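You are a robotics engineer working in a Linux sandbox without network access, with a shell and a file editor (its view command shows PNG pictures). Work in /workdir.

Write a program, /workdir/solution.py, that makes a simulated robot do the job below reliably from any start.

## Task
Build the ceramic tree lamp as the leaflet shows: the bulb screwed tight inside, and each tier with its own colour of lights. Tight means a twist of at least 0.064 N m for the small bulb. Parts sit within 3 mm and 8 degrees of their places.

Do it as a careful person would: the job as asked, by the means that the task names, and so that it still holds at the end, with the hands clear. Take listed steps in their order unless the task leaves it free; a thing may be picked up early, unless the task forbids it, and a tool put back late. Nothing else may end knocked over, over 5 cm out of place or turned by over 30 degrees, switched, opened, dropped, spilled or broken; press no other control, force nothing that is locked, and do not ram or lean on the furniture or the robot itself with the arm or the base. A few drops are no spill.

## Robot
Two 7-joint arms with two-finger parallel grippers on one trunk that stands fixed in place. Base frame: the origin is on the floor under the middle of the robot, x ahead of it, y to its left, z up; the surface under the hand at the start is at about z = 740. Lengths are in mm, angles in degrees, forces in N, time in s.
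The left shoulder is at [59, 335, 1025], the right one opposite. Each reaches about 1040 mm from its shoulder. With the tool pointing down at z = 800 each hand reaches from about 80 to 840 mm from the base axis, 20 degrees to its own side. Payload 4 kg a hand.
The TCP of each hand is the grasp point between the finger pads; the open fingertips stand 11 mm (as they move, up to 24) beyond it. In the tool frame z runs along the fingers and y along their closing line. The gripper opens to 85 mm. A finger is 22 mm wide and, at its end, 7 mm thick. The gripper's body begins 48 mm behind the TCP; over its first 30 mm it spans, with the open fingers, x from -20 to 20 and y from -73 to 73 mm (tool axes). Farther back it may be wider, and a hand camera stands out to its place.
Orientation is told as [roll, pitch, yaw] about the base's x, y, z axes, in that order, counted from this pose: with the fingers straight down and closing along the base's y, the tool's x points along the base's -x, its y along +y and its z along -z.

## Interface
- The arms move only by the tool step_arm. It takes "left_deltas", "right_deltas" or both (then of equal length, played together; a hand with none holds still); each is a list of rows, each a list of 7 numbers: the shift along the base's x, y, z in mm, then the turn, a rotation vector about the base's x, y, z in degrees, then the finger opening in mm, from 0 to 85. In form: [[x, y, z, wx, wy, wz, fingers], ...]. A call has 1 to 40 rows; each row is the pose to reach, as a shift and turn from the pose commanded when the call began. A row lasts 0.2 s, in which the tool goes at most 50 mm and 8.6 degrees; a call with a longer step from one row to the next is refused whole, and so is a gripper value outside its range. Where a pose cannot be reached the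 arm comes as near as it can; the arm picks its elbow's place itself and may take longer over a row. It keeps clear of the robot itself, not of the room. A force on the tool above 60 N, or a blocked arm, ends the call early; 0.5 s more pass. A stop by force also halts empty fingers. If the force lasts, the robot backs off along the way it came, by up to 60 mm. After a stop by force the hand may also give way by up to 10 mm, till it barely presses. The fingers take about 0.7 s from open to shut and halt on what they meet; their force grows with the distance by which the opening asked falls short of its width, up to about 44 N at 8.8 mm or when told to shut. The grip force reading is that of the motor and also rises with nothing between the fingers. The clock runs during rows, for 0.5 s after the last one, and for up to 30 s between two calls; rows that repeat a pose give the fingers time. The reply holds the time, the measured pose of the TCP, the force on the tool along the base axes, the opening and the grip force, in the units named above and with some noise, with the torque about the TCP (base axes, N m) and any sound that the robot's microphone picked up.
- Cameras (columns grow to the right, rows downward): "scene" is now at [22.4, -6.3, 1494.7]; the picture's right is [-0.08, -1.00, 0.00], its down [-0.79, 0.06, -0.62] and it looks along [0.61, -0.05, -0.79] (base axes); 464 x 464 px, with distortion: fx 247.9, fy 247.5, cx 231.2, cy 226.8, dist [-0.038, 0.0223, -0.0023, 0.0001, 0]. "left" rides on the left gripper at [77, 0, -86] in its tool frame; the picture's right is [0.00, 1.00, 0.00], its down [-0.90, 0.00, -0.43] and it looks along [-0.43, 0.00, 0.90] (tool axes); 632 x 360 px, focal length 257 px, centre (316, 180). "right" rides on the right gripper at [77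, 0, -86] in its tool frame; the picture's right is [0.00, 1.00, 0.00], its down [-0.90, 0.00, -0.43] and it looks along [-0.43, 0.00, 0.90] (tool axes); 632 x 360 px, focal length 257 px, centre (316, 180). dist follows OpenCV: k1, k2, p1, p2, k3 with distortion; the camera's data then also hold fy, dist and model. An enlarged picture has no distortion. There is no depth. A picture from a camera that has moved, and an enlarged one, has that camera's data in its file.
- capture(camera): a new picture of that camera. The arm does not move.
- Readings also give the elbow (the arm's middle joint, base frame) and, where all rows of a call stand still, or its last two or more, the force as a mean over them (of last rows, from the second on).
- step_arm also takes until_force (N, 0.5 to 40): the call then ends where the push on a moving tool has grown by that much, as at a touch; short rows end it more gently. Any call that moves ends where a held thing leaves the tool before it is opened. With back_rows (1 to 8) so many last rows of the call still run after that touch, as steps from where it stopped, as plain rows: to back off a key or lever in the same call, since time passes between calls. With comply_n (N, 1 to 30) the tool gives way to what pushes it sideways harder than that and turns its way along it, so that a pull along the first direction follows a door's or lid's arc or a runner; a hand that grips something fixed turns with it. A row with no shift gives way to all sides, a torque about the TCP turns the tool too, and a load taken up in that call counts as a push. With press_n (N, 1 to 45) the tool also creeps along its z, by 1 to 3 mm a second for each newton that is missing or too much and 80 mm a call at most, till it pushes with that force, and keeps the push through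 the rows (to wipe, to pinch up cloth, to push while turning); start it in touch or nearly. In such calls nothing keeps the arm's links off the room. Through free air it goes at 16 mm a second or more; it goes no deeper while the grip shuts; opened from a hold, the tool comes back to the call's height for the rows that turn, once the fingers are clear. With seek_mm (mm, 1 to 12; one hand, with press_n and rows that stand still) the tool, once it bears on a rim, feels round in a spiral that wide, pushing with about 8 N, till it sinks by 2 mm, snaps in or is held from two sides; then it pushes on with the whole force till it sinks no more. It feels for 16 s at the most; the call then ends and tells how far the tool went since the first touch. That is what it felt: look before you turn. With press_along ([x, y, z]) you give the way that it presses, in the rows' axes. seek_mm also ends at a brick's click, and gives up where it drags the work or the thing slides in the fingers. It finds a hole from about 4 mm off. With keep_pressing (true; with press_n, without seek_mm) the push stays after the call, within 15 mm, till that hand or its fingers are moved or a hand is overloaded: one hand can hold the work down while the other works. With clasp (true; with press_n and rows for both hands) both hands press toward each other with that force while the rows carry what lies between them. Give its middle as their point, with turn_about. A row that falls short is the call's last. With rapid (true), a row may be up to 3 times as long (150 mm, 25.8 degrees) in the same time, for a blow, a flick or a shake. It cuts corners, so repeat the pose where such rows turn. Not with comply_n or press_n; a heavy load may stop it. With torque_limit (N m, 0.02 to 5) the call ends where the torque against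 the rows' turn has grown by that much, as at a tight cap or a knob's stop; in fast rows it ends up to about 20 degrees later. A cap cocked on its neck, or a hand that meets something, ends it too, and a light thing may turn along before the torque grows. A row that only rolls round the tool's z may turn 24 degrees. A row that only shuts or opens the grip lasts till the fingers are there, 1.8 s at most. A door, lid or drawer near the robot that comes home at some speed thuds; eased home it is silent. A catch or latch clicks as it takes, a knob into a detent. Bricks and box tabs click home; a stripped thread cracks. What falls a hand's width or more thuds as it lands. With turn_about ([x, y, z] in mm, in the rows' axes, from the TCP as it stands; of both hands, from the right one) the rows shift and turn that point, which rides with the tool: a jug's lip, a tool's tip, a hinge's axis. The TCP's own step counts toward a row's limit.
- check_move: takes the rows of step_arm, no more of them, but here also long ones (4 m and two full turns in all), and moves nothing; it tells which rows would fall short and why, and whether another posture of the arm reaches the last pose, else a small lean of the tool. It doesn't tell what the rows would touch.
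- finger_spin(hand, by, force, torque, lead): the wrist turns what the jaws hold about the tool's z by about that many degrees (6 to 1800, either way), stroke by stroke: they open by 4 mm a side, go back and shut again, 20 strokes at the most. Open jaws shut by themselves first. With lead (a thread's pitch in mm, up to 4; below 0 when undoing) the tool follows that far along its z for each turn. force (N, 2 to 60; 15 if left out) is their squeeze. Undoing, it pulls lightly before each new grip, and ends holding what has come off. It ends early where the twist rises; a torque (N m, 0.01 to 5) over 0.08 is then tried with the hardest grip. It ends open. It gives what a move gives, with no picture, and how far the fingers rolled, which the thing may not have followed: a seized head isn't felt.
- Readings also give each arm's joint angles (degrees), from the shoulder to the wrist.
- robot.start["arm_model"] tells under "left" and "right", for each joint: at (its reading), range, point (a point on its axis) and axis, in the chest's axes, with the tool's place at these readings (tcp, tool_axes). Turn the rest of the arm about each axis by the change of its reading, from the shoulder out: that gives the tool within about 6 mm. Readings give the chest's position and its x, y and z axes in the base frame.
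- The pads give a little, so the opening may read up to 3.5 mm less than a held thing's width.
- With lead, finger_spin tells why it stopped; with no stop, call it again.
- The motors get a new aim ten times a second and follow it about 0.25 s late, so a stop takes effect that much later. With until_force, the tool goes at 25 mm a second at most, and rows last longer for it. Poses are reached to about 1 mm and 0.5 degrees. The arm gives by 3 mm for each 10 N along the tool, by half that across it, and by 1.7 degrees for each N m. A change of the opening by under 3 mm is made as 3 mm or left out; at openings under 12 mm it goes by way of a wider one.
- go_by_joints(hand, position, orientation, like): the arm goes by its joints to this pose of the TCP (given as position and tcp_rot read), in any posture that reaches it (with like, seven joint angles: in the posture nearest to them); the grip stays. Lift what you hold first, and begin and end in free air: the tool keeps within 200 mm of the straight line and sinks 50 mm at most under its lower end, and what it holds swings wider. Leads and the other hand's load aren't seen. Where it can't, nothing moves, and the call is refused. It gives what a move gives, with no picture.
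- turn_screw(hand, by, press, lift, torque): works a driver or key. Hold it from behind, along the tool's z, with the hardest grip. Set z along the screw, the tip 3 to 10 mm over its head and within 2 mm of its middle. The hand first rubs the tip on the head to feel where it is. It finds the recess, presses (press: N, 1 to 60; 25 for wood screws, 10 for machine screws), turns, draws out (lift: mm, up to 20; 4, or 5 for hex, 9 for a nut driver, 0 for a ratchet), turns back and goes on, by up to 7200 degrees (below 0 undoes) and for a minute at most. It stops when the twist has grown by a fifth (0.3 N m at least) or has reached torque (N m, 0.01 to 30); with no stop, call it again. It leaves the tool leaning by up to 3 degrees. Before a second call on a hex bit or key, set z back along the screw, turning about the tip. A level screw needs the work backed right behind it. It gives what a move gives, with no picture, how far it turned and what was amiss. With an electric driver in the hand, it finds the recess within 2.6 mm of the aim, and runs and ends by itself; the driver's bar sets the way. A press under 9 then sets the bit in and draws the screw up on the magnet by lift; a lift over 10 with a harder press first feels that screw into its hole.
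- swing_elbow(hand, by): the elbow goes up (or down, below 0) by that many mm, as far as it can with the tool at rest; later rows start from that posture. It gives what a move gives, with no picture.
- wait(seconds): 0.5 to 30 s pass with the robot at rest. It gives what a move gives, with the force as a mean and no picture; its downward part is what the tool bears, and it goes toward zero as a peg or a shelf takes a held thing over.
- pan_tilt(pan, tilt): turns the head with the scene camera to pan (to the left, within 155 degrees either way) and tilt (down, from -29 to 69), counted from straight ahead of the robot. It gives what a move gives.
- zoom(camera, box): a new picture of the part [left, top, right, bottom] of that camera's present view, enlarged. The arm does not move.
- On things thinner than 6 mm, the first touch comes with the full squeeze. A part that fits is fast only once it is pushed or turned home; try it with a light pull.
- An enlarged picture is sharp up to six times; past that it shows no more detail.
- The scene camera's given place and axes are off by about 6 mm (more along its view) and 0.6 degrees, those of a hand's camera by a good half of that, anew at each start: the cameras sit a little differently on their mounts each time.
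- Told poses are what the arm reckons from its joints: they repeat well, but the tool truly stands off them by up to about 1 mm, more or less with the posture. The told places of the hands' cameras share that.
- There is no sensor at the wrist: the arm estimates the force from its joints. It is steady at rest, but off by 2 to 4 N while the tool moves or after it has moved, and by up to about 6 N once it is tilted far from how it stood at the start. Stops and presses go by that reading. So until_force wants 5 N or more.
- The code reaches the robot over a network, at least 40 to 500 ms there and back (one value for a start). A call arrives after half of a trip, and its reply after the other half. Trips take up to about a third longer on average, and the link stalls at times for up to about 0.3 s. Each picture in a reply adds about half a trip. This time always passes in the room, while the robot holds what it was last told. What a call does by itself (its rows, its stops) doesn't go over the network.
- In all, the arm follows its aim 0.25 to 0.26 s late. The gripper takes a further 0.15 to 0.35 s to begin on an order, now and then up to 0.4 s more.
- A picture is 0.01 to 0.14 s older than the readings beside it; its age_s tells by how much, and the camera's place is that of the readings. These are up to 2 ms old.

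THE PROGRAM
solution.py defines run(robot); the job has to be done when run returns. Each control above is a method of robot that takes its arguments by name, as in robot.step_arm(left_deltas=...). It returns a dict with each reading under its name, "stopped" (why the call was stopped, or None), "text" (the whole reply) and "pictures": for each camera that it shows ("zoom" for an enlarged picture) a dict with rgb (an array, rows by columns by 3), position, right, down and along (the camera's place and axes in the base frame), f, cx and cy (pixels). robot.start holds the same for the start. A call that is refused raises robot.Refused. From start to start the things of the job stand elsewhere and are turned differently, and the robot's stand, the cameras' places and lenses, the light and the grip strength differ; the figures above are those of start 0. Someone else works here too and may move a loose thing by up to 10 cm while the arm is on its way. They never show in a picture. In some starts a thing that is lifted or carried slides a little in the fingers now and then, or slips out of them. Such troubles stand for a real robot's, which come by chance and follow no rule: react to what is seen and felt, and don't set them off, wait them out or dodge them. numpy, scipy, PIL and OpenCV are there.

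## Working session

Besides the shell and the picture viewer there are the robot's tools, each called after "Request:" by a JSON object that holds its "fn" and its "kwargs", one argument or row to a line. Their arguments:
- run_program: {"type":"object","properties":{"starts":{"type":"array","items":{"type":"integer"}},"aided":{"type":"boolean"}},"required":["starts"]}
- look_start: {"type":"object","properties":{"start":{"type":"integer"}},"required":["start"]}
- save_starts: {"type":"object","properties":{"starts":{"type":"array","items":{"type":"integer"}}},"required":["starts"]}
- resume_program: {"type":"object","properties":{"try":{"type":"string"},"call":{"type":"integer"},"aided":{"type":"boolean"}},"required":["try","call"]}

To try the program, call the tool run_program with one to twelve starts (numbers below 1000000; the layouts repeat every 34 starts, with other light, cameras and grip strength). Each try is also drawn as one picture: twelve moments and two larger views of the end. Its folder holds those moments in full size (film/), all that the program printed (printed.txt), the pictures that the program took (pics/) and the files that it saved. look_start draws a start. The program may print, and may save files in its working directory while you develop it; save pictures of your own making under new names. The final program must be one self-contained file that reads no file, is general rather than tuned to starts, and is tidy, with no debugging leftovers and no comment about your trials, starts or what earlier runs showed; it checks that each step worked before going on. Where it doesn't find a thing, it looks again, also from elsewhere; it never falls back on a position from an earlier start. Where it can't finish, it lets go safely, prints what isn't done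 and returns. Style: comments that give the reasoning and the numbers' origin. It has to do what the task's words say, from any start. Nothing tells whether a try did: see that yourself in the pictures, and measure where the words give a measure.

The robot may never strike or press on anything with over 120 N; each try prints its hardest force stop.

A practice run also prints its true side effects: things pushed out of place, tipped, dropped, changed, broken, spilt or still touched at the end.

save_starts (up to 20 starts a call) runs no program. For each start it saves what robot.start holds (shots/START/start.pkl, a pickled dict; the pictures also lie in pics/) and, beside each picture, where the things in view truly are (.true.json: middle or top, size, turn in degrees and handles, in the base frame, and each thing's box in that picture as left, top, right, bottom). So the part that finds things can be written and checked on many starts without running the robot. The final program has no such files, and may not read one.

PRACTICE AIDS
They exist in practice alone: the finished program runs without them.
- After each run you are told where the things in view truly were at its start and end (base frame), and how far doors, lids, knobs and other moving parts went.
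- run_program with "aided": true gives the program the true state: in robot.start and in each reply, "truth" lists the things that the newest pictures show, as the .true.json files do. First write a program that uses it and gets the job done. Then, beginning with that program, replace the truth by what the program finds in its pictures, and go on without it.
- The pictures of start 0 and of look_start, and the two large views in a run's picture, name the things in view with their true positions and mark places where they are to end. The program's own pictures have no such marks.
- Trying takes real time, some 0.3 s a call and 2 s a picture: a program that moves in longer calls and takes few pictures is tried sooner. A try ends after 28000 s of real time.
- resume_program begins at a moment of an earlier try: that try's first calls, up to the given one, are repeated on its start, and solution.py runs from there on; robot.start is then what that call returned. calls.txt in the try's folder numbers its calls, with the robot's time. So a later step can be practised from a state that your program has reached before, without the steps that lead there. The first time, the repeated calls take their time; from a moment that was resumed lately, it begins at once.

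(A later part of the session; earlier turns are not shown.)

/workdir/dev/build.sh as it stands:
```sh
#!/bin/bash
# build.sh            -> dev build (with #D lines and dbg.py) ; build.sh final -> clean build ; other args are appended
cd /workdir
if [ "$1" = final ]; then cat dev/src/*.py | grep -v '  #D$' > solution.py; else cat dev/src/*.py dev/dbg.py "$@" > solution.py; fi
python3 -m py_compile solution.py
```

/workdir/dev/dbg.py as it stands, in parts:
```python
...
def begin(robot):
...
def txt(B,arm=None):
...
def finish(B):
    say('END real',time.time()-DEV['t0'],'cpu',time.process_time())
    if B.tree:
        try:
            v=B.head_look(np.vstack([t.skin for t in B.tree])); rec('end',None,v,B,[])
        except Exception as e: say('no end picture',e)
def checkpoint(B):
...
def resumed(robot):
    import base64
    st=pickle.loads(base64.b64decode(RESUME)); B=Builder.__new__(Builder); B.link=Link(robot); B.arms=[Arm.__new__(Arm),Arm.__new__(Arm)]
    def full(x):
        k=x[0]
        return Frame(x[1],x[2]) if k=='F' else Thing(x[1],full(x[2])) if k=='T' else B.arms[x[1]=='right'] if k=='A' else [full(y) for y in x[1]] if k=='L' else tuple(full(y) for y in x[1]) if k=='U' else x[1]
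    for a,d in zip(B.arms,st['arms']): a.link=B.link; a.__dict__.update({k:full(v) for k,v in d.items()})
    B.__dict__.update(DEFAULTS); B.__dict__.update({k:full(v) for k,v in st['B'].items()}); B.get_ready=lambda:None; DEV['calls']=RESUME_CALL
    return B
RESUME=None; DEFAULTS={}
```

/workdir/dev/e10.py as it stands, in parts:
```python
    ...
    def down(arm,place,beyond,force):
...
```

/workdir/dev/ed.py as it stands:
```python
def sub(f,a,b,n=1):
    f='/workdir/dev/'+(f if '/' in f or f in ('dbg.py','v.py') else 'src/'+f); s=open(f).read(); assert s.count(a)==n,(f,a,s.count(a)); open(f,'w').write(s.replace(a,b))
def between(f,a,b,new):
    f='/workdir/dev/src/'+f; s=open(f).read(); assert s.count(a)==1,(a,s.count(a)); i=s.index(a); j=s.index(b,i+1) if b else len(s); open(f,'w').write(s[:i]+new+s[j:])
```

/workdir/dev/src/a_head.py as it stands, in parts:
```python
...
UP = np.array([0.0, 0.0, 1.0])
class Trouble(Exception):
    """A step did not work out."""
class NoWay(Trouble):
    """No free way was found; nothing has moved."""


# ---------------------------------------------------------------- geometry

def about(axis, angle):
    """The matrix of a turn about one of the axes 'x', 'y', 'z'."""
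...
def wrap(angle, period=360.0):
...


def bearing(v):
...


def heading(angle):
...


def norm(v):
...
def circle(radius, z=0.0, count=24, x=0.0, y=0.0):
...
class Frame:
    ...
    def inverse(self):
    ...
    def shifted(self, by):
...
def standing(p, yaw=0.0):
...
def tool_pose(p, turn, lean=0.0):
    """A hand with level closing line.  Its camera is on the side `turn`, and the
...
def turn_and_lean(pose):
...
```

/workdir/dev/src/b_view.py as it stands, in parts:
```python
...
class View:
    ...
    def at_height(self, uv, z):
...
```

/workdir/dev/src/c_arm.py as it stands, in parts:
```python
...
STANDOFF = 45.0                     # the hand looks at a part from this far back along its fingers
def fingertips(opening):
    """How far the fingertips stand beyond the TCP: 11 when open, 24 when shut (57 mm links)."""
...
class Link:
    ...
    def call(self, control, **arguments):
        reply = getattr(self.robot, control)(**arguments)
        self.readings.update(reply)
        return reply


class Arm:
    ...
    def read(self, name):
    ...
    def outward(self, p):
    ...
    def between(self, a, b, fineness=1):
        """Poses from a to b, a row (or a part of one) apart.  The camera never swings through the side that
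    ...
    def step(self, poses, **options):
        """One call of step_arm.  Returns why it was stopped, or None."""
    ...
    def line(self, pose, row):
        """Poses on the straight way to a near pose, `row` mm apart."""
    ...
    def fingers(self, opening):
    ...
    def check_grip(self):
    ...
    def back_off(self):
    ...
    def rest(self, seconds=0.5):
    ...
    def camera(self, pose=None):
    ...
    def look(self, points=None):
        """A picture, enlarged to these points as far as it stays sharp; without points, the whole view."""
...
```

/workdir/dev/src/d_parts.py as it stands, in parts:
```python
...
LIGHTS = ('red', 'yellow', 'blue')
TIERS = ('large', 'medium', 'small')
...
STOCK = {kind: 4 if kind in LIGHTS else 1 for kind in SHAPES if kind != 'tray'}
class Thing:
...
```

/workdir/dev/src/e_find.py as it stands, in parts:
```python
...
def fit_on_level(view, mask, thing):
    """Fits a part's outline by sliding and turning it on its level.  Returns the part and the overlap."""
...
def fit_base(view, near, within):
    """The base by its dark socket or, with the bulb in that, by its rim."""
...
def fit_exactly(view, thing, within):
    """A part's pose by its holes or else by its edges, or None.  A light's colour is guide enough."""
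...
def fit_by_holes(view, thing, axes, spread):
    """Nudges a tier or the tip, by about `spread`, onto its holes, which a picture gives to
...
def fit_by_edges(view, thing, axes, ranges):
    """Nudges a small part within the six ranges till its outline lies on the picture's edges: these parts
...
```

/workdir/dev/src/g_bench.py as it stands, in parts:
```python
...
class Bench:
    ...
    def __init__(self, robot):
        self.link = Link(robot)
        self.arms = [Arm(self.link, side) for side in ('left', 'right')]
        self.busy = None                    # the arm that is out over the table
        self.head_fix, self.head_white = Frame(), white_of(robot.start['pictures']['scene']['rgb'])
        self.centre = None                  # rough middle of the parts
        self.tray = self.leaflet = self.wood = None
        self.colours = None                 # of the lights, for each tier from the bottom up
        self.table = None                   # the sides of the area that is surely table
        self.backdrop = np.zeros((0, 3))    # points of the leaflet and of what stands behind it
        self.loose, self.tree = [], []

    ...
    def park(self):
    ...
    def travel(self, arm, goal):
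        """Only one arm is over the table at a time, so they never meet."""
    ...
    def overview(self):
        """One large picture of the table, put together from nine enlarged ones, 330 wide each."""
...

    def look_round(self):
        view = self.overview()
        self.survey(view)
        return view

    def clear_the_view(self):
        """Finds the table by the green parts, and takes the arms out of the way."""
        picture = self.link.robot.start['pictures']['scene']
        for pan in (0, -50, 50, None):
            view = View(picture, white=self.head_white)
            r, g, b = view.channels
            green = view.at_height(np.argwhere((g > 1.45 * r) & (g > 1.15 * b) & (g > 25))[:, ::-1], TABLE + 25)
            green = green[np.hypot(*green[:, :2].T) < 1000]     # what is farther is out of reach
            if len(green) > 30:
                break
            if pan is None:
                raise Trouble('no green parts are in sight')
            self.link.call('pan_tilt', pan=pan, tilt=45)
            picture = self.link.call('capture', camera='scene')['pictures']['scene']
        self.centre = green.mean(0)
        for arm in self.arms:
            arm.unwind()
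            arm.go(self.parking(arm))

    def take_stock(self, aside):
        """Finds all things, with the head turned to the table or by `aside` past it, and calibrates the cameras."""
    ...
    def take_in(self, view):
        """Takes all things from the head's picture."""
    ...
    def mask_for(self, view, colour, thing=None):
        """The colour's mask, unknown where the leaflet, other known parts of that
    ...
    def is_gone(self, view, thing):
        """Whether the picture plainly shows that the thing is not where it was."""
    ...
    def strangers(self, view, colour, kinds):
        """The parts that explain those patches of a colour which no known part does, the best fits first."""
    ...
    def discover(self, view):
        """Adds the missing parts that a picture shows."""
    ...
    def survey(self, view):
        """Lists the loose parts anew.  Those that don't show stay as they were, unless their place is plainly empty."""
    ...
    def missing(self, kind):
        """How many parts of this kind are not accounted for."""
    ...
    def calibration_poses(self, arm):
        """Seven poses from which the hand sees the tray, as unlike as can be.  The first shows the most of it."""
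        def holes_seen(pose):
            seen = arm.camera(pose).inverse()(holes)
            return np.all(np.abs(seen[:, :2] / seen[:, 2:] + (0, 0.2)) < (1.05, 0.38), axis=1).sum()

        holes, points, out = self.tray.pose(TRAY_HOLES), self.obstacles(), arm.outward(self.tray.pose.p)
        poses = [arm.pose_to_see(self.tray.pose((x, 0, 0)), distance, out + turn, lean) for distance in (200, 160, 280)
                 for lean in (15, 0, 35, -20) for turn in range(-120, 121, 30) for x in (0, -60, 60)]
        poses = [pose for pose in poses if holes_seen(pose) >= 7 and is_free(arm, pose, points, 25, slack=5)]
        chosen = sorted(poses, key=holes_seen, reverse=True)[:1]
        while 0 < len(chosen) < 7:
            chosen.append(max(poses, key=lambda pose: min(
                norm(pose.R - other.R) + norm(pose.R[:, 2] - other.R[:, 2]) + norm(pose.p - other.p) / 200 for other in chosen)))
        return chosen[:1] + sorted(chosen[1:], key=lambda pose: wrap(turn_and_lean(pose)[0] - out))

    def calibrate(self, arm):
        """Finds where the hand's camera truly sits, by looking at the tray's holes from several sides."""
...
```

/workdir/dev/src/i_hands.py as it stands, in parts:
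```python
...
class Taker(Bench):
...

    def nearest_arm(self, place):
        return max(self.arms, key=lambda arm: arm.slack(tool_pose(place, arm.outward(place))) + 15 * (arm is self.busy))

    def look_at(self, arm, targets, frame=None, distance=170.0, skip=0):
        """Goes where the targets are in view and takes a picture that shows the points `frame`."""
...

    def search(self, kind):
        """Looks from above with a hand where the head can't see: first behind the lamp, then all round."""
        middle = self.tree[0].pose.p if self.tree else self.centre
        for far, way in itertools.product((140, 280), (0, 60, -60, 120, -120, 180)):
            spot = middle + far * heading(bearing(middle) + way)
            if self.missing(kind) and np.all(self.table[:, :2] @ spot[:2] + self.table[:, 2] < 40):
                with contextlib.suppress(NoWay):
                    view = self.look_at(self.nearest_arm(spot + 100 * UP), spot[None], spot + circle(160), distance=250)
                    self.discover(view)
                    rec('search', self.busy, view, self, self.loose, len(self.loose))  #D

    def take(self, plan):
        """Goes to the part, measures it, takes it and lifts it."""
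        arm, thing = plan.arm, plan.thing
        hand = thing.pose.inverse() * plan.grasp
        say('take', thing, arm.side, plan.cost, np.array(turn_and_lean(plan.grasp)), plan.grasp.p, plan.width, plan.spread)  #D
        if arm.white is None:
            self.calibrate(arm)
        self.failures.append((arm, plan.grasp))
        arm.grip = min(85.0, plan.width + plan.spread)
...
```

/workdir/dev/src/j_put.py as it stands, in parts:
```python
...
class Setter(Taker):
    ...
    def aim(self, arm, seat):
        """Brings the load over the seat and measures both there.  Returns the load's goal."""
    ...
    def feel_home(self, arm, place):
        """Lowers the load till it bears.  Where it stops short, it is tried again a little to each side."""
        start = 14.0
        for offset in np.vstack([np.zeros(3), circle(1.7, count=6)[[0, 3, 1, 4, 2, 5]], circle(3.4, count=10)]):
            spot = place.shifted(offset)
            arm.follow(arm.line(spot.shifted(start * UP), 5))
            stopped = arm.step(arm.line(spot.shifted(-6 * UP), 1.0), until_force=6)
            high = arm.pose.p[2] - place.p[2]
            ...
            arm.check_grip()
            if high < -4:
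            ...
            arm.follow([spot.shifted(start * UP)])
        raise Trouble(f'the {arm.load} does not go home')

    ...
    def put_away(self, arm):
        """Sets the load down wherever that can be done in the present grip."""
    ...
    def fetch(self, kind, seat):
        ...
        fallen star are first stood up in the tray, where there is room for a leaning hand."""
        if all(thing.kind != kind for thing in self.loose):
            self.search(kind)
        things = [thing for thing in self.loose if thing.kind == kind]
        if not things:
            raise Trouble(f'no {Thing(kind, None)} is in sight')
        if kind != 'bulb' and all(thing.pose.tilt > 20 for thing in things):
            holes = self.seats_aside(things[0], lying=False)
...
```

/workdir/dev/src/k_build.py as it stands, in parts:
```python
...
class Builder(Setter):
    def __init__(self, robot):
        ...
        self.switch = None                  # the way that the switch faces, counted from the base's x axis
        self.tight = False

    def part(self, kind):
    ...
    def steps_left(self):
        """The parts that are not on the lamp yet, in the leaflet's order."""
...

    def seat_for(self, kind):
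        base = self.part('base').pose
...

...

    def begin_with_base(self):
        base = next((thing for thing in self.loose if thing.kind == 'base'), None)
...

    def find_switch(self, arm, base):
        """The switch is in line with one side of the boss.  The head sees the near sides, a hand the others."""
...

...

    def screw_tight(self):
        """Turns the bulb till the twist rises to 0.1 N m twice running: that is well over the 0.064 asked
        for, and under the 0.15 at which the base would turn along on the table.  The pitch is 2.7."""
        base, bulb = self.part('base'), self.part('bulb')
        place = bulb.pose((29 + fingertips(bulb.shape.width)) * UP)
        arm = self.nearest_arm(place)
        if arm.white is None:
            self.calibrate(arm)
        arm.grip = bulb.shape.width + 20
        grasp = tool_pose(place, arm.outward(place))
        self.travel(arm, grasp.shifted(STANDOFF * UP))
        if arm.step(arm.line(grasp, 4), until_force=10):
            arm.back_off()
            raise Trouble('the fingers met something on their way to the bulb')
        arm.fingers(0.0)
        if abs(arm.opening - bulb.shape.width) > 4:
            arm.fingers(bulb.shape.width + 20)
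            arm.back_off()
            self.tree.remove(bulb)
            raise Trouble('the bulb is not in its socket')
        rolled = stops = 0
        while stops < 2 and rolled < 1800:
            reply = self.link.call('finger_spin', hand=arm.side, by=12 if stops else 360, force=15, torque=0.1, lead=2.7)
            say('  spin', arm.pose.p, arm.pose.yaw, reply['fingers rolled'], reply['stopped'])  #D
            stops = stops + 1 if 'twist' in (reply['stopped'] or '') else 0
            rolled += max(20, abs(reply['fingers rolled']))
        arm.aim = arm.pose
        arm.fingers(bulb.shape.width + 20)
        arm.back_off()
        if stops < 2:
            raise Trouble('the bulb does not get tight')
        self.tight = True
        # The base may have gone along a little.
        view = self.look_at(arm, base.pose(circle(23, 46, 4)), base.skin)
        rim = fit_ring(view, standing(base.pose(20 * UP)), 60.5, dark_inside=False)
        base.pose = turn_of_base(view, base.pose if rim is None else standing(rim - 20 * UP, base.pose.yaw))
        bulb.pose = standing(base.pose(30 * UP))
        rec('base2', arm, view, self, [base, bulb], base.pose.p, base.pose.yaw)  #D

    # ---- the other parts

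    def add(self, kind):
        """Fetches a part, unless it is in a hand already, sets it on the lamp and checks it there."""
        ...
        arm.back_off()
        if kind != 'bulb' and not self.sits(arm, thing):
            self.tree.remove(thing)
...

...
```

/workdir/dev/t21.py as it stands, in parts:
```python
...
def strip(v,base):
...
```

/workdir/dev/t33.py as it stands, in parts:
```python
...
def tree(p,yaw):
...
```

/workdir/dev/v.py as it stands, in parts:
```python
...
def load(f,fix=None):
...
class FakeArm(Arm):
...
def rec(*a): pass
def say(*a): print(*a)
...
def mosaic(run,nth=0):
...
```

```bash
cd /workdir/dev; cat > p.py <<'E'
from ed import *
sub('a_head.py','''    """No free way was found; nothing has moved."""
''','''    """No free way was found; nothing has moved."""


class Stuck(Trouble):
    """A part does not go home."""
''')
sub('j_put.py',"raise Trouble(f'the {arm.load} does not go home')","raise Stuck(f'the {arm.load} does not go home')",2)
sub('c_arm.py','''        reply = getattr(self.robot, control)(**arguments)
''','''        try:
            reply = getattr(self.robot, control)(**arguments)
        except self.robot.Refused as refusal:
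            raise Trouble(f'{control} was refused: {refusal}') from refusal
''')
sub('k_build.py',"        self.colours = None                 # of the lights, for each tier from the bottom up\n","")
sub('k_build.py',"        self.tight = False\n","        self.screwed = 0.0                  # how far the bulb has been turned\n        self.tight = False\n")
between('k_build.py','    def nearest_arm','    def seat_for','')
between('k_build.py','    def begin_with_base','    def find_switch','''    def move_base(self, pose):
        base, *bulb = self.tree
        base.pose = pose
        for thing in bulb:
            thing.pose = standing((*pose.p[:2], thing.pose.p[2]))

    def measure_base(self):
        """Returns the arm that looked."""
        base = self.part('base')
        arm = self.nearest_arm(base.pose(90 * UP))
        view = self.look_at(arm, base.pose(circle(23, 46, 4)), base.skin)
        pose = fit_base(view, base.pose, 25)
        rec('base', arm, view, self, self.tree, pose and pose.p, pose and pose.yaw)  #D
        if pose is None:
            raise Trouble('the base is not where it was')
        self.move_base(pose)
        return arm

    def follow_base(self, view):
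        """Till the first tier is on, the base may be moved like any loose thing."""
        built, self.tree = self.tree, []
        found = self.strangers(view, 'white', ['base'])
        self.tree = built
        if found and norm(found[0].pose.p - built[0].pose.p) > 4:
            self.move_base(found[0].pose)
            self.switch = None

    def begin_with_base(self):
        if not self.tree:
            self.tree.append(self.at_hand('base')[0])
            self.loose.remove(self.tree[0])
        self.switch = self.find_switch(self.measure_base(), self.tree[0])
        say('switch', wrap(self.tree[0].pose.yaw + self.switch))  #D

''')
between('k_build.py','    def screw_tight','    # ---- the other parts','''    def screw_tight(self):
        """Turns the bulb till the twist rises to 0.1 N m twice running: that is well over the 0.064 asked
        for, and under the 0.15 at which the base would turn along on the table.  The thread has a
        pitch of 2.7 and two and a half turns; a bulb that jams much sooner is cocked, and is set anew."""
        bulb = self.part('bulb')
        place = bulb.pose((29 + fingertips(bulb.shape.width)) * UP)
        arm = self.nearest_arm(place)
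        if arm.white is None:
            self.calibrate(arm)
        arm.grip = bulb.shape.width + 20
        grasp = tool_pose(place, arm.outward(place))
        self.travel(arm, grasp.shifted(STANDOFF * UP))
        arm.rest()
        if self.is_gone(arm.look(self.part('base').surroundings), self.part('base')):
            raise Trouble('the base is not where it was')
        if arm.step(arm.line(grasp, 4), until_force=10):
            arm.back_off()
            raise Trouble('the fingers met something on their way to the bulb')
        arm.fingers(0.0)
        if abs(arm.opening - bulb.shape.width) > 4:
            arm.fingers(bulb.shape.width + 20)
            arm.back_off()
            self.tree.remove(bulb)
            raise Trouble('the bulb is not in its socket')
        stops = 0
        while stops < 2 and self.screwed < 1800:
            reply = self.link.call('finger_spin', hand=arm.side, by=12 if stops else 360, force=15, torque=0.1, lead=2.7)
            say('  spin', arm.pose.p, arm.pose.yaw, reply['fingers rolled'], reply['stopped'])  #D
            stops = stops + 1 if 'twist' in (reply['stopped'] or '') else 0
            self.screwed += max(20, abs(reply['fingers rolled']))
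        if stops < 2 or self.screwed < 650:
            self.unscrew(arm)
            raise Stuck('the bulb does not run true in its thread')
        self.tight = True
        bulb.pose = bulb.pose.shifted(-7 * UP)
        arm.aim = arm.pose
        arm.fingers(bulb.shape.width + 20)
        arm.back_off()
        self.measure_base()                 # it may have turned along a little

    def unscrew(self, arm):
        """Ends with the bulb in the fingers, over its socket."""
        bulb = self.part('bulb')
        self.link.call('finger_spin', hand=arm.side, by=-min(self.screwed, 1000) - 180, force=15, lead=-2.7)
        say('  unscrew', txt(self))  #D
        self.screwed, arm.aim = 0.0, arm.pose
        arm.fingers(0.0)
        self.tree.remove(bulb)
        arm.load = Thing('bulb', arm.pose.inverse() * standing(arm.pose.p - (29 + fingertips(bulb.shape.width)) * UP))
        arm.step(arm.line(arm.aim.shifted(20 * UP), 2), until_force=5)

''')
between('k_build.py',"        if kind != 'bulb' and not self.sits",None,'''        if kind != 'bulb':                  # that shows when it is screwed in
            (self.check_ornament if thing.shape.holes is None else self.check_tier)(arm, thing)

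    def check_ornament(self, arm, thing):
        """Makes sure that a light or the star stands in its place, if need be from a second side."""
        def shows(view):
            fitted, overlap = fit_on_level(view, self.mask_for(view, thing.shape.colour, thing), thing)
            pose, fit = fit_by_edges(view, thing, np.eye(3), [(-2.4, 2.4)] * 2 + [(0, 0)] * 4)
            rec('placed', arm, view, self, [Thing(thing.kind, pose)], overlap, fit, pose.p - thing.pose.p, fitted.pose.p - thing.pose.p)  #D
            return overlap > 0.6 and norm(fitted.pose.p - thing.pose.p) < 3.5 or fit > 0.6

        arm.rest()
        if not (shows(arm.look(thing.surroundings)) or shows(self.look_at(arm, [thing.middle], thing.surroundings, skip=1))):
            self.tree.remove(thing)
            raise Trouble(f'the {thing} is not in its place')

    def check_tier(self, arm, thing):
        """Measures a tier or the tip from above.  One that sits high or aslant counts as loose again."""
        view = self.look_at(arm, thing.pose(thing.shape.holes), thing.skin)
        pose, count = fit_by_holes(view, thing, np.eye(3), np.array([5.0, 5, 5, 3, 3, 5]))
        exact = fit_exactly(view, thing, 6)
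        rec('seated', arm, view, self, [Thing(thing.kind, pose)], count, pose.p - thing.pose.p, pose.tilt, exact and exact.p - thing.pose.p, exact and wrap(exact.yaw - thing.pose.yaw, 90))  #D
        if exact is None or abs(pose.p[2] - thing.pose.p[2]) > 4 or pose.tilt > 4:
            self.tree.remove(thing)
            if count:
                self.loose.append(Thing(thing.kind, pose))
            raise Trouble(f'the {thing} does not sit in its place')
        thing.pose = standing(exact.p, exact.yaw if thing.kind in TIERS else thing.pose.yaw)

    def inspect(self):
        """A last look, for a light that has come out again."""
        view = self.overview()
        rec('end', None, view, self, [], [str(t) for t in self.tree if t.kind in LIGHTS and self.is_gone(view, t)])  #D
        self.tree = [thing for thing in self.tree if thing.kind not in LIGHTS or not self.is_gone(view, thing)]
        if self.steps_left():
            raise Trouble('a light is missing from the lamp')

    # ---- the whole job

    def advance(self, tries):
        """Does what is due next, for which so many tries have failed."""
        if self.table is None:
            self.take_stock(aside=8 * tries * (-1) ** tries)
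            say('ready', self.colours, [str(t) for t in self.loose if t.pose.tilt > 20], len(self.loose))  #D
        elif self.switch is None:
            self.begin_with_base()
        elif 'bulb' not in self.steps_left() and not self.tight:
            self.screw_tight()
        else:
            self.add(self.steps_left()[0])
        if not self.steps_left():
            self.inspect()

    def recover(self, trouble, tries):
        """A part in the hand gets a second try as it is held; then it is set down.
        After that, and after any other surprise, the whole table is looked at anew."""
        arm = self.busy
        if arm and arm.load:
            arm.rest()
            arm.check_grip()
            if isinstance(trouble, Stuck) and arm.load.kind == 'tip':       # its square is hard to see
                arm.load.pose = arm.load.pose * standing((0, 0, 0), 45)
            if tries % 2 and not isinstance(trouble, NoWay):
                return
            self.put_away(arm)
        if self.table is not None and not (isinstance(trouble, NoWay) and tries % 2):
            view = self.overview()
            if 0 < len(self.tree) <= 2:
                self.follow_base(view)
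            self.survey(view)

    def build(self):
        self.clear_the_view()
        trouble, tries = None, 0
        while self.steps_left():
            try:
                if trouble:
                    self.recover(trouble, tries)
                checkpoint(self)  #D
                self.advance(tries)
                trouble, tries, self.failures = None, 0, []
            except Trouble as new:
                trouble, tries = new, tries + 1
                if tries == 8:
                    raise
                print(f'Trying again: {trouble}.')
                say('TROUBLE', self.busy and (self.busy.pose.p, self.busy.opening))  #D

    def retire(self):
        """Sets down what is held and takes the hand away, as far as that can be done."""
        with contextlib.suppress(Trouble):
            if self.busy and self.busy.load:
                self.put_away(self.busy)
            self.park()


def run(robot):
    begin(robot)  #D
    if RESUME: Builder.__init__ = lambda s, r: None  #D
    builder = Builder(robot)
    if RESUME: builder = resumed(robot)  #D
    try:
        builder.build()
        print('The lamp is built.')
    except Trouble as trouble:
        builder.retire()
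        left = [str(Thing(kind, None)) for kind in builder.steps_left()]
        print(f'Given up: {trouble}.  Not on the lamp: {", ".join(left)}.' + ('' if builder.tight else '  The bulb is not tight.'))
    finish(builder)  #D
''')
between('g_bench.py','    def look_round','    def clear_the_view','')
sub('j_put.py','''        if all(thing.kind != kind for thing in self.loose):
            self.search(kind)
        things = [thing for thing in self.loose if thing.kind == kind]
        if not things:
            raise Trouble(f'no {Thing(kind, None)} is in sight')
''','''        things = self.at_hand(kind)
''')
between('i_hands.py','    def search(','    def take(','''    def at_hand(self, kind):
        """The loose parts of a kind.  If none is known, a hand looks from above
        where the head can't see: first behind the lamp, then all round."""
        middle = self.tree[0].pose.p if self.tree else self.centre
        for far, way in itertools.product((140, 280), (0, 60, -60, 120, -120, 180)):
            spot = middle + far * heading(bearing(middle) + way)
            on_table = np.all(self.table[:, :2] @ spot[:2] + self.table[:, 2] < 40)
            if on_table and all(thing.kind != kind for thing in self.loose):
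                with contextlib.suppress(NoWay):
                    view = self.look_at(self.nearest_arm(spot + 100 * UP), [spot], spot + circle(160), distance=250)
                    self.discover(view)
                    rec('search', self.busy, view, self, self.loose, len(self.loose))  #D
        things = [thing for thing in self.loose if thing.kind == kind]
        if not things:
            raise Trouble(f'no {Thing(kind, None)} is in sight')
        return things

''')
sub('dbg.py','B.get_ready=lambda:None','B.clear_the_view=lambda:None')
sub('dbg.py',"    if B.tree:\n","    if B.tree and B.steps_left():\n")
E
python3 p.py; ./build.sh; cat > t39.py <<'E'
from v import *
import time
def bench(run,nth=0):
    v=mosaic(run,nth); B=Builder.__new__(Builder); B.arms=[FakeArm('left'),FakeArm('right')]; B.failures=[]; B.busy=None; B.tree=[]; B.loose=[]
    B.centre=v.at_height(v.size/2,790); B.take_in(v); return B,v
if __name__=='__main__':
  for run in sys.argv[1:]:
    t=time.time(); B,v=bench(run); print(run,len(B.loose),[k for k in STOCK if B.missing(k)],[str(t) for t in B.loose if t.pose.tilt>20],round(time.time()-t,1))
    for arm in B.arms:
        t=time.time(); P=B.calibration_poses(arm); print('  ',arm.side,round(time.time()-t,1),[(round(wrap(turn_and_lean(p)[0]-arm.outward(B.tray.pose.p))),round(turn_and_lean(p)[1]),round(norm(arm.camera(p).p-B.tray.pose.p))) for p in P])
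E
python3 t39.py 024_start215 024_start219 024_start230 024_start233 023_start1 023_start2
```

```text
024_start215 19 [] ['bulb'] 6.4
   left 0.1 [(0, 0, 212), (-120, -20, 306), (-90, 35, 262), (-60, -20, 160), (60, -20, 189), (90, 15, 291), (120, -20, 314)]
   right 0.1 [(-90, 15, 207), (-120, -20, 310), (-30, -20, 154), (0, 15, 291), (60, 0, 179), (90, 35, 296), (120, -20, 284)]
024_start219 19 [] ['bulb'] 5.1
   left 0.1 [(-30, 15, 200), (-120, -20, 314), (-90, 35, 280), (30, 35, 226), (30, -20, 186), (90, 35, 309), (120, -20, 306)]
   right 0.1 [(-90, 15, 200), (-120, -20, 304), (-60, -20, 198), (0, 15, 280), (60, -20, 152), (90, 35, 290), (120, -20, 275)]
024_start230 19 [] ['bulb'] 6.4
   left 0.1 [(-30, 15, 200), (-120, -20, 314), (-90, 35, 280), (30, 35, 225), (30, -20, 187), (90, 35, 309), (120, -20, 306)]
   right 0.1 [(-90, 15, 200), (-120, -20, 305), (-60, -20, 198), (0, 15, 291), (60, -20, 152), (90, 35, 290), (120, -20, 276)]
024_start233 19 [] ['bulb'] 5.5
   left 0.1 [(0, 15, 200), (-120, 15, 291), (-60, -20, 310), (-60, 35, 228), (60, 35, 307), (90, -20, 315), (120, 15, 290)]
   right 0.1 [(-90, 15, 200), (-120, -20, 305), (-30, -20, 230), (0, 15, 291), (60, -20, 305), (90, 35, 291), (120, -20, 180)]
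023_start1 19 [] ['bulb'] 5.0
   left 0.1 [(0, 15, 200), (-120, -20, 311), (-90, 35, 183), (-60, 0, 277), (60, 0, 277), (90, 35, 183), (120, -20, 311)]
   right 0.1 [(-90, 15, 207), (-120, -20, 309), (-60, -20, 291), (30, -20, 160), (30, 35, 310), (90, 35, 295), (120, -20, 282)]
023_start2 19 [] ['bulb'] 5.4
   left 0.1 [(-30, 15, 207), (-120, -20, 312), (-90, 35, 183), (30, 35, 194), (60, 35, 308), (60, 0, 180), (120, -20, 309)]
   right 0.1 [(-90, 15, 207), (-60, -20, 280), (-30, 35, 302), (30, -20, 160), (30, 35, 310), (90, 35, 295), (120, -20, 281)]
```

```bash
cd /workdir/dev; cat > p.py <<'E'
from ed import *
sub('g_bench.py','(200, 160, 280)','(200, 150, 250)')
sub('k_build.py','''        arm.rest()
        if self.is_gone(arm.look(self.part('base').surroundings), self.part('base')):
            raise Trouble('the base is not where it was')
''','')
E
python3 p.py; ./build.sh; cat > sum.py <<'E'
# sum.py RUNPREFIX : short digest of logs
import sys,glob,re
for f in sorted(glob.glob(f'/workdir/runs/{sys.argv[1]}*/log.txt')):
    L=open(f).read().split('\n'); out=[]; step=''
    for i,l in enumerate(L):
        if '== step' in l: step=l.split()[3]+'@'+l.split()[-1]
        m=re.search(r'hover (\S+) \[(.*?)\] \[(.*?)\]',l)
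        if m:
            d=[float(x) for x in m[2].split()]; r=[float(x) for x in m[3].split()]
            if float(m[1])<.5 or max(map(abs,d))>2.2 or max(map(abs,r))>1.5: out.append(f'{step} {l[6:70].strip()}')
        m=re.search(r'(gripped) (\S+) ',l)
        if m and float(m[2])<.5: out.append(f'{step} {l[6:50].strip()}')
        m=re.search(r'#(\d+) placed (\S+) (\S+)',l)
        if m and float(m[2])<.65: out.append(f'{step} {l[6:80].strip()}')
        if 'feel' in l and '[0.0 0.0 0.0] stop' not in l: out.append(f'{step} feel {l.split("]")[0].split("[")[1]} {l.split(" [")[-2].split()[-1]}')
        if any(k in l for k in ('Trying','Given up','HEARD','STOP','unseen','search','unscrew','mouth2 None')): out.append(f'{step} {l.strip()[:130]}')
        if ' end ' in l and '()' not in l: out.append(l)
        if 'take ' in l and float(re.search(r'(left|right) (\S+)',l)[2])>8.5: out.append(f'{step} {l[6:60]}')
    end=[l for l in L if 'END' in l]
    print(f.split('/')[-2],'BUILT' if 'The lamp is built.' in L else 'NOT BUILT',end[0] if end else 'CRASH', 'stopovers',sum('stopover' in l for l in L),'cal',[l.split()[-1][:4] for l in L if 'calibration' in l])
    for o in out[:int(sys.argv[2]) if len(sys.argv)>2 else 14]: print('    ',o)
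E
```

```text
(no output)
```

Request:
{"fn": "run_program", "kwargs": {
  "starts": [215,219,230,238,243,246]
}}

```text
start 215: the program ran to its end; ended at 985 s after 577 calls; force stops 0; side effects: none; picture: runs/025_start215/film.png
truly, at the start (base frame, mm): lamp base middle [468.0, 267.0, 763.0], turned -92.0 degrees; large tree tier middle [523.0, 443.0, 770.0], turned -86.0 degrees; red twist light middle [466.0, 553.0, 758.0], turned 128.0 degrees; red twist light middle [597.0, 262.0, 758.0], turned 147.0 degrees; red twist light middle [291.0, 548.0, 758.0], turned 76.0 degrees; red twist light middle [258.0, 43.0, 758.0], turned -44.0 degrees; medium tree tier middle [497.0, 101.0, 769.0], turned -6.0 degrees; yellow twist light middle [398.0, 373.0, 758.0], turned -103.0 degrees; yellow twist light middle [247.0, 88.0, 758.0], turned 113.0 degrees; yellow twist light middle [255.0, 200.0, 758.0], turned 90.0 degrees; small tree tier middle [351.0, -4.0, 768.0], turned -84.0 degrees; blue twist light middle [290.0, -85.0, 758.0], turned 28.0 degrees; blue twist light middle [584.0, 213.0, 758.0], turned -156.0 degrees; blue twist light middle [439.0, -11.0, 758.0], turned -90.0 degrees; tree tip middle [374.0, 565.0, 761.0], turned 11.0 degrees; star middle [327.0, 93.0, 774.0], turned -90.0 degrees
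truly, at the end (base frame, mm): lamp base middle [470.0, 268.0, 763.0], turned -98.0 degrees; large tree tier middle [470.0, 267.0, 804.0], turned -98.0 degrees; red twist light middle [402.0, 277.0, 801.0], turned 117.0 degrees; red twist light middle [480.0, 336.0, 801.0], turned 164.0 degrees; red twist light middle [540.0, 257.0, 801.0], turned 44.0 degrees; medium tree tier middle [471.0, 267.0, 851.0], turned -8.0 degrees; yellow twist light middle [512.0, 298.0, 849.0], turned -57.0 degrees; small tree tier middle [471.0, 267.0, 896.0], turned -98.0 degrees; blue twist light middle [436.0, 272.0, 895.0], turned -154.0 degrees; tree tip middle [471.0, 267.0, 933.0], turned -8.0 degrees; star middle [471.0, 267.0, 970.0], turned -98.0 degrees; small bulb middle [470.0, 268.0, 800.0], turned 176.0 degrees

start 219: the program ran to its end; ended at 1343 s after 615 calls; force stops 0; side effects: lamp blue is still touched; picture: runs/025_start219/film.png
truly, at the start (base frame, mm): lamp base middle [707.0, -76.0, 763.0], turned 40.0 degrees; large tree tier middle [856.0, 44.0, 770.0], turned -139.0 degrees; red twist light middle [817.0, 160.0, 758.0], turned 141.0 degrees; red twist light middle [361.0, -92.0, 758.0], turned -54.0 degrees; red twist light middle [583.0, 151.0, 758.0], turned -93.0 degrees; red twist light middle [629.0, -143.0, 758.0], turned -24.0 degrees; medium tree tier middle [562.0, -241.0, 769.0], turned -39.0 degrees; yellow twist light middle [740.0, 288.0, 758.0], turned -169.0 degrees; yellow twist light middle [433.0, 9.0, 758.0], turned 124.0 degrees; yellow twist light middle [594.0, -43.0, 758.0], turned 50.0 degrees; yellow twist light middle [528.0, 80.0, 758.0], turned 65.0 degrees; small tree tier middle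 [425.0, -158.0, 768.0], turned -116.0 degrees; blue twist light middle [698.0, 245.0, 758.0], turned -177.0 degrees; blue twist light middle [739.0, 81.0, 758.0], turned 122.0 degrees; blue twist light middle [484.0, 71.0, 758.0], turned 18.0 degrees; blue twist light middle [532.0, -140.0, 758.0], turned -41.0 degrees
truly, at the end (base frame, mm): lamp base middle [707.0, -75.0, 763.0], turned 38.0 degrees; large tree tier middle [706.0, -75.0, 804.0], turned 128.0 degrees; red twist light middle [762.0, -31.0, 801.0], turned 64.0 degrees; red twist light middle [651.0, -118.0, 801.0], turned -55.0 degrees; red twist light middle [749.0, -130.0, 801.0], turned -124.0 degrees; red twist light middle [663.0, -20.0, 801.0], turned -99.0 degrees; medium tree tier middle [706.0, -75.0, 851.0], turned -52.0 degrees; yellow twist light middle [757.0, -81.0, 849.0], turned 136.0 degrees; yellow twist light middle [655.0, -68.0, 849.0], turned 64.0 degrees; yellow twist light middle [712.0, -23.0, 849.0], turned -178.0 degrees; yellow twist light middle [700.0, -126.0, 849.0], turned 22.0 degrees; small tree tier middle [706.0, -74.0, 896.0], turned -142.0 degrees; blue twist light middle [286.0, 529.0, 1055.0], turned 123.0 degrees; blue twist light middle [728.0, -102.0, 895.0], turned -149.0 degrees; blue twist light middle [677.0, -96.0, 895.0], turned 16.0 degrees; blue twist light middle [684.0, -46.0, 895.0], turned 80.0 degrees

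start 230: the program ran to its end; ended at 3093 s after 1885 calls; force stops 0; side effects: none; picture: runs/025_start230/film.png
truly, at the start (base frame, mm): lamp base middle [683.0, -52.0, 763.0], turned -130.0 degrees; large tree tier middle [845.0, 56.0, 770.0], turned -117.0 degrees; red twist light middle [839.0, 237.0, 758.0], turned 2.0 degrees; red twist light middle [651.0, -218.0, 758.0], turned -41.0 degrees; red twist light middle [560.0, 47.0, 765.0], turned -134.0 degrees; red twist light middle [664.0, 241.0, 758.0], turned -36.0 degrees; medium tree tier middle [573.0, -159.0, 769.0], turned -127.0 degrees; yellow twist light middle [445.0, 26.0, 758.0], turned 46.0 degrees; yellow twist light middle [538.0, 99.0, 758.0], turned 137.0 degrees; yellow twist light middle [530.0, -295.0, 758.0], turned 104.0 degrees; yellow twist light middle [890.0, 183.0, 758.0], turned 139.0 degrees; small tree tier middle [406.0, -140.0, 768.0], turned -135.0 degrees; blue twist light middle [571.0, 146.0, 758.0], turned 74.0 degrees; blue twist light middle [415.0, -20.0, 758.0], turned -1.0 degrees; blue twist light middle [725.0, 226.0, 758.0], turned -50.0 degrees; blue twist light middle [363.0, -88.0, 758.0], turned -134.0 degrees
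truly, at the end (base frame, mm): lamp base middle [651.0, -60.0, 763.0], turned -155.0 degrees; large tree tier middle [845.0, 56.0, 770.0], turned -117.0 degrees; red twist light middle [839.0, 237.0, 758.0], turned 2.0 degrees; red twist light middle [559.0, 48.0, 765.0], turned -134.0 degrees; red twist light middle [664.0, 241.0, 758.0], turned -36.0 degrees; medium tree tier middle [494.0, -198.0, 769.0], turned -114.0 degrees; yellow twist light middle [445.0, 26.0, 758.0], turned 46.0 degrees; yellow twist light middle [538.0, 99.0, 758.0], turned 137.0 degrees; yellow twist light middle [530.0, -295.0, 758.0], turned 104.0 degrees; yellow twist light middle [890.0, 183.0, 758.0], turned 139.0 degrees; small tree tier middle [406.0, -140.0, 768.0], turned -135.0 degrees; blue twist light middle [571.0, 146.0, 758.0], turned 74.0 degrees; blue twist light middle [415.0, -20.0, 758.0], turned -1.0 degrees; blue twist light middle [725.0, 226.0, 758.0], turned -50.0 degrees; blue twist light middle [363.0, -88.0, 758.0], turned -134.0 degrees; tree tip middle [778.0, 197.0, 761.0], turned -135.0 degrees

start 238: the program ran to its end; ended at 1046 s after 578 calls; force stops 0; side effects: none; picture: runs/025_start238/film.png
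truly, at the start (base frame, mm): lamp base middle [698.0, -122.0, 763.0], turned -134.0 degrees; large tree tier middle [857.0, 6.0, 770.0], turned 5.0 degrees; red twist light middle [422.0, -84.0, 758.0], turned 122.0 degrees; red twist light middle [637.0, -239.0, 758.0], turned -33.0 degrees; red twist light middle [756.0, 132.0, 758.0], turned -130.0 degrees; red twist light middle [805.0, 167.0, 758.0], turned 35.0 degrees; medium tree tier middle [573.0, -322.0, 769.0], turned 138.0 degrees; yellow twist light middle [783.0, -202.0, 758.0], turned -106.0 degrees; yellow twist light middle [704.0, -246.0, 758.0], turned -66.0 degrees; yellow twist light middle [366.0, -132.0, 758.0], turned 110.0 degrees; yellow twist light middle [513.0, -232.0, 758.0], turned 171.0 degrees; small tree tier middle [385.0, -220.0, 768.0], turned 39.0 degrees; blue twist light middle [588.0, 15.0, 765.0], turned -135.0 degrees; blue twist light middle [450.0, -327.0, 758.0], turned -145.0 degrees; blue twist light middle [611.0, -174.0, 758.0], turned -149.0 degrees; blue twist light middle [568.0, -184.0, 758.0], turned -42.0 degrees
truly, at the end (base frame, mm): lamp base middle [699.0, -118.0, 763.0], turned -140.0 degrees; large tree tier middle [699.0, -119.0, 804.0], turned -50.0 degrees; red twist light middle [654.0, -65.0, 801.0], turned 121.0 degrees; red twist light middle [646.0, -163.0, 801.0], turned -2.0 degrees; red twist light middle [744.0, -173.0, 801.0], turned -41.0 degrees; red twist light middle [753.0, -73.0, 801.0], turned 22.0 degrees; medium tree tier middle [699.0, -118.0, 851.0], turned 130.0 degrees; yellow twist light middle [750.0, -123.0, 849.0], turned -74.0 degrees; yellow twist light middle [703.0, -66.0, 849.0], turned -155.0 degrees;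 yellow twist light middle [694.0, -169.0, 849.0], turned 168.0 degrees; yellow twist light middle [647.0, -113.0, 849.0], turned 155.0 degrees; small tree tier middle [698.0, -118.0, 896.0], turned 130.0 degrees; blue twist light middle [722.0, -145.0, 895.0], turned 152.0 degrees; blue twist light middle [726.0, -95.0, 895.0], turned -134.0 degrees; blue twist light middle [675.0, -91.0, 895.0], turned 93.0 degrees; tree tip middle [698.0, -119.0, 933.0], turned 130.0 degrees

start 243: the program ran to its end; ended at 889 s after 558 calls; force stops 0; side effects: none; picture: runs/025_start243/film.png
truly, at the start (base frame, mm): lamp base middle [619.0, -244.0, 763.0], turned -136.0 degrees; large tree tier middle [783.0, -140.0, 770.0], turned -146.0 degrees; red twist light middle [616.0, 59.0, 758.0], turned -106.0 degrees; red twist light middle [399.0, -167.0, 758.0], turned -6.0 degrees; red twist light middle [694.0, -357.0, 758.0], turned 168.0 degrees; red twist light middle [344.0, -263.0, 758.0], turned 81.0 degrees; medium tree tier middle [494.0, -436.0, 769.0], turned 133.0 degrees; yellow twist light middle [466.0, -106.0, 758.0], turned 28.0 degrees; yellow twist light middle [314.0, -292.0, 758.0], turned 33.0 degrees; yellow twist light middle [568.0, 1.0, 758.0], turned -102.0 degrees; small tree tier middle [379.0, -328.0, 768.0], turned -135.0 degrees; blue twist light middle [701.0, 93.0, 758.0], turned 155.0 degrees; blue twist light middle [528.0, -46.0, 758.0], turned 65.0 degrees; blue twist light middle [597.0, 25.0, 758.0], turned 103.0 degrees; blue twist light middle [515.0, -76.0, 758.0], turned -176.0 degrees; tree tip middle [765.0, 43.0, 761.0], turned -122.0 degrees
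truly, at the end (base frame, mm): lamp base middle [619.0, -245.0, 763.0], turned -146.0 degrees; large tree tier middle [619.0, -246.0, 804.0], turned -146.0 degrees; red twist light middle [561.0, -284.0, 801.0], turned -106.0 degrees; red twist light middle [677.0, -207.0, 801.0], turned -12.0 degrees; red twist light middle [580.0, -187.0, 801.0], turned -160.0 degrees; red twist light middle [658.0, -304.0, 801.0], turned 68.0 degrees; medium tree tier middle [619.0, -246.0, 851.0], turned 124.0 degrees; yellow twist light middle [670.0, -256.0, 849.0], turned 14.0 degrees; yellow twist light middle [629.0, -195.0, 849.0], turned 94.0 degrees; yellow twist light middle [568.0, -236.0, 849.0], turned -147.0 degrees; small tree tier middle [619.0, -247.0, 896.0], turned -146.0 degrees; blue twist light middle [648.0, -227.0, 895.0], turned 153.0 degrees; blue twist light middle [599.0, -217.0, 895.0], turned 78.0 degrees; blue twist light middle [589.0, -266.0, 895.0], turned 134.0 degrees; blue twist light middle [639.0, -276.0, 895.0], turned 168.0 degrees; tree tip middle [618.0, -246.0, 933.0], turned -146.0 degrees

start 246: the program ran to its end; ended at 363 s after 119 calls; force stops 0; side effects: none; picture: runs/025_start246/film.png
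truly, at the start (base frame, mm): lamp base middle [581.0, -146.0, 763.0], turned -132.0 degrees; large tree tier middle [758.0, -31.0, 770.0], turned -177.0 degrees; red twist light middle [404.0, -13.0, 758.0], turned 105.0 degrees; red twist light middle [630.0, -259.0, 758.0], turned 76.0 degrees; red twist light middle [651.0, 69.0, 758.0], turned 137.0 degrees; red twist light middle [299.0, -136.0, 758.0], turned 74.0 degrees; medium tree tier middle [431.0, -321.0, 769.0], turned -40.0 degrees; yellow twist light middle [536.0, 89.0, 758.0], turned -159.0 degrees; yellow twist light middle [630.0, 161.0, 758.0], turned 103.0 degrees; yellow twist light middle [729.0, 143.0, 758.0], turned -2.0 degrees; small tree tier middle [314.0, -251.0, 768.0], turned -132.0 degrees; blue twist light middle [482.0, -21.0, 765.0], turned -135.0 degrees; blue twist light middle [563.0, -285.0, 758.0], turned 69.0 degrees; blue twist light middle [450.0, 22.0, 758.0], turned 85.0 degrees; blue twist light middle [384.0, -47.0, 758.0], turned -80.0 degrees; tree tip middle [682.0, 103.0, 761.0], turned -135.0 degrees
truly, at the end (base frame, mm): lamp base middle [581.0, -146.0, 763.0], turned -132.0 degrees; large tree tier middle [758.0, -31.0, 770.0], turned -177.0 degrees; red twist light middle [404.0, -13.0, 758.0], turned 105.0 degrees; red twist light middle [630.0, -259.0, 758.0], turned 76.0 degrees; red twist light middle [651.0, 69.0, 758.0], turned 137.0 degrees; red twist light middle [299.0, -136.0, 758.0], turned 74.0 degrees; medium tree tier middle [431.0, -321.0, 769.0], turned -40.0 degrees; yellow twist light middle [536.0, 89.0, 758.0], turned -159.0 degrees; yellow twist light middle [630.0, 161.0, 758.0], turned 103.0 degrees; yellow twist light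 middle [212.0, -234.0, 758.0], turned 61.0 degrees; yellow twist light middle [729.0, 143.0, 758.0], turned -2.0 degrees; small tree tier middle [314.0, -251.0, 768.0], turned -132.0 degrees; blue twist light middle [482.0, -21.0, 765.0], turned -135.0 degrees; blue twist light middle [563.0, -285.0, 758.0], turned 69.0 degrees; blue twist light middle [450.0, 22.0, 758.0], turned 85.0 degrees; blue twist light middle [384.0, -47.0, 758.0], turned -80.0 degrees
```

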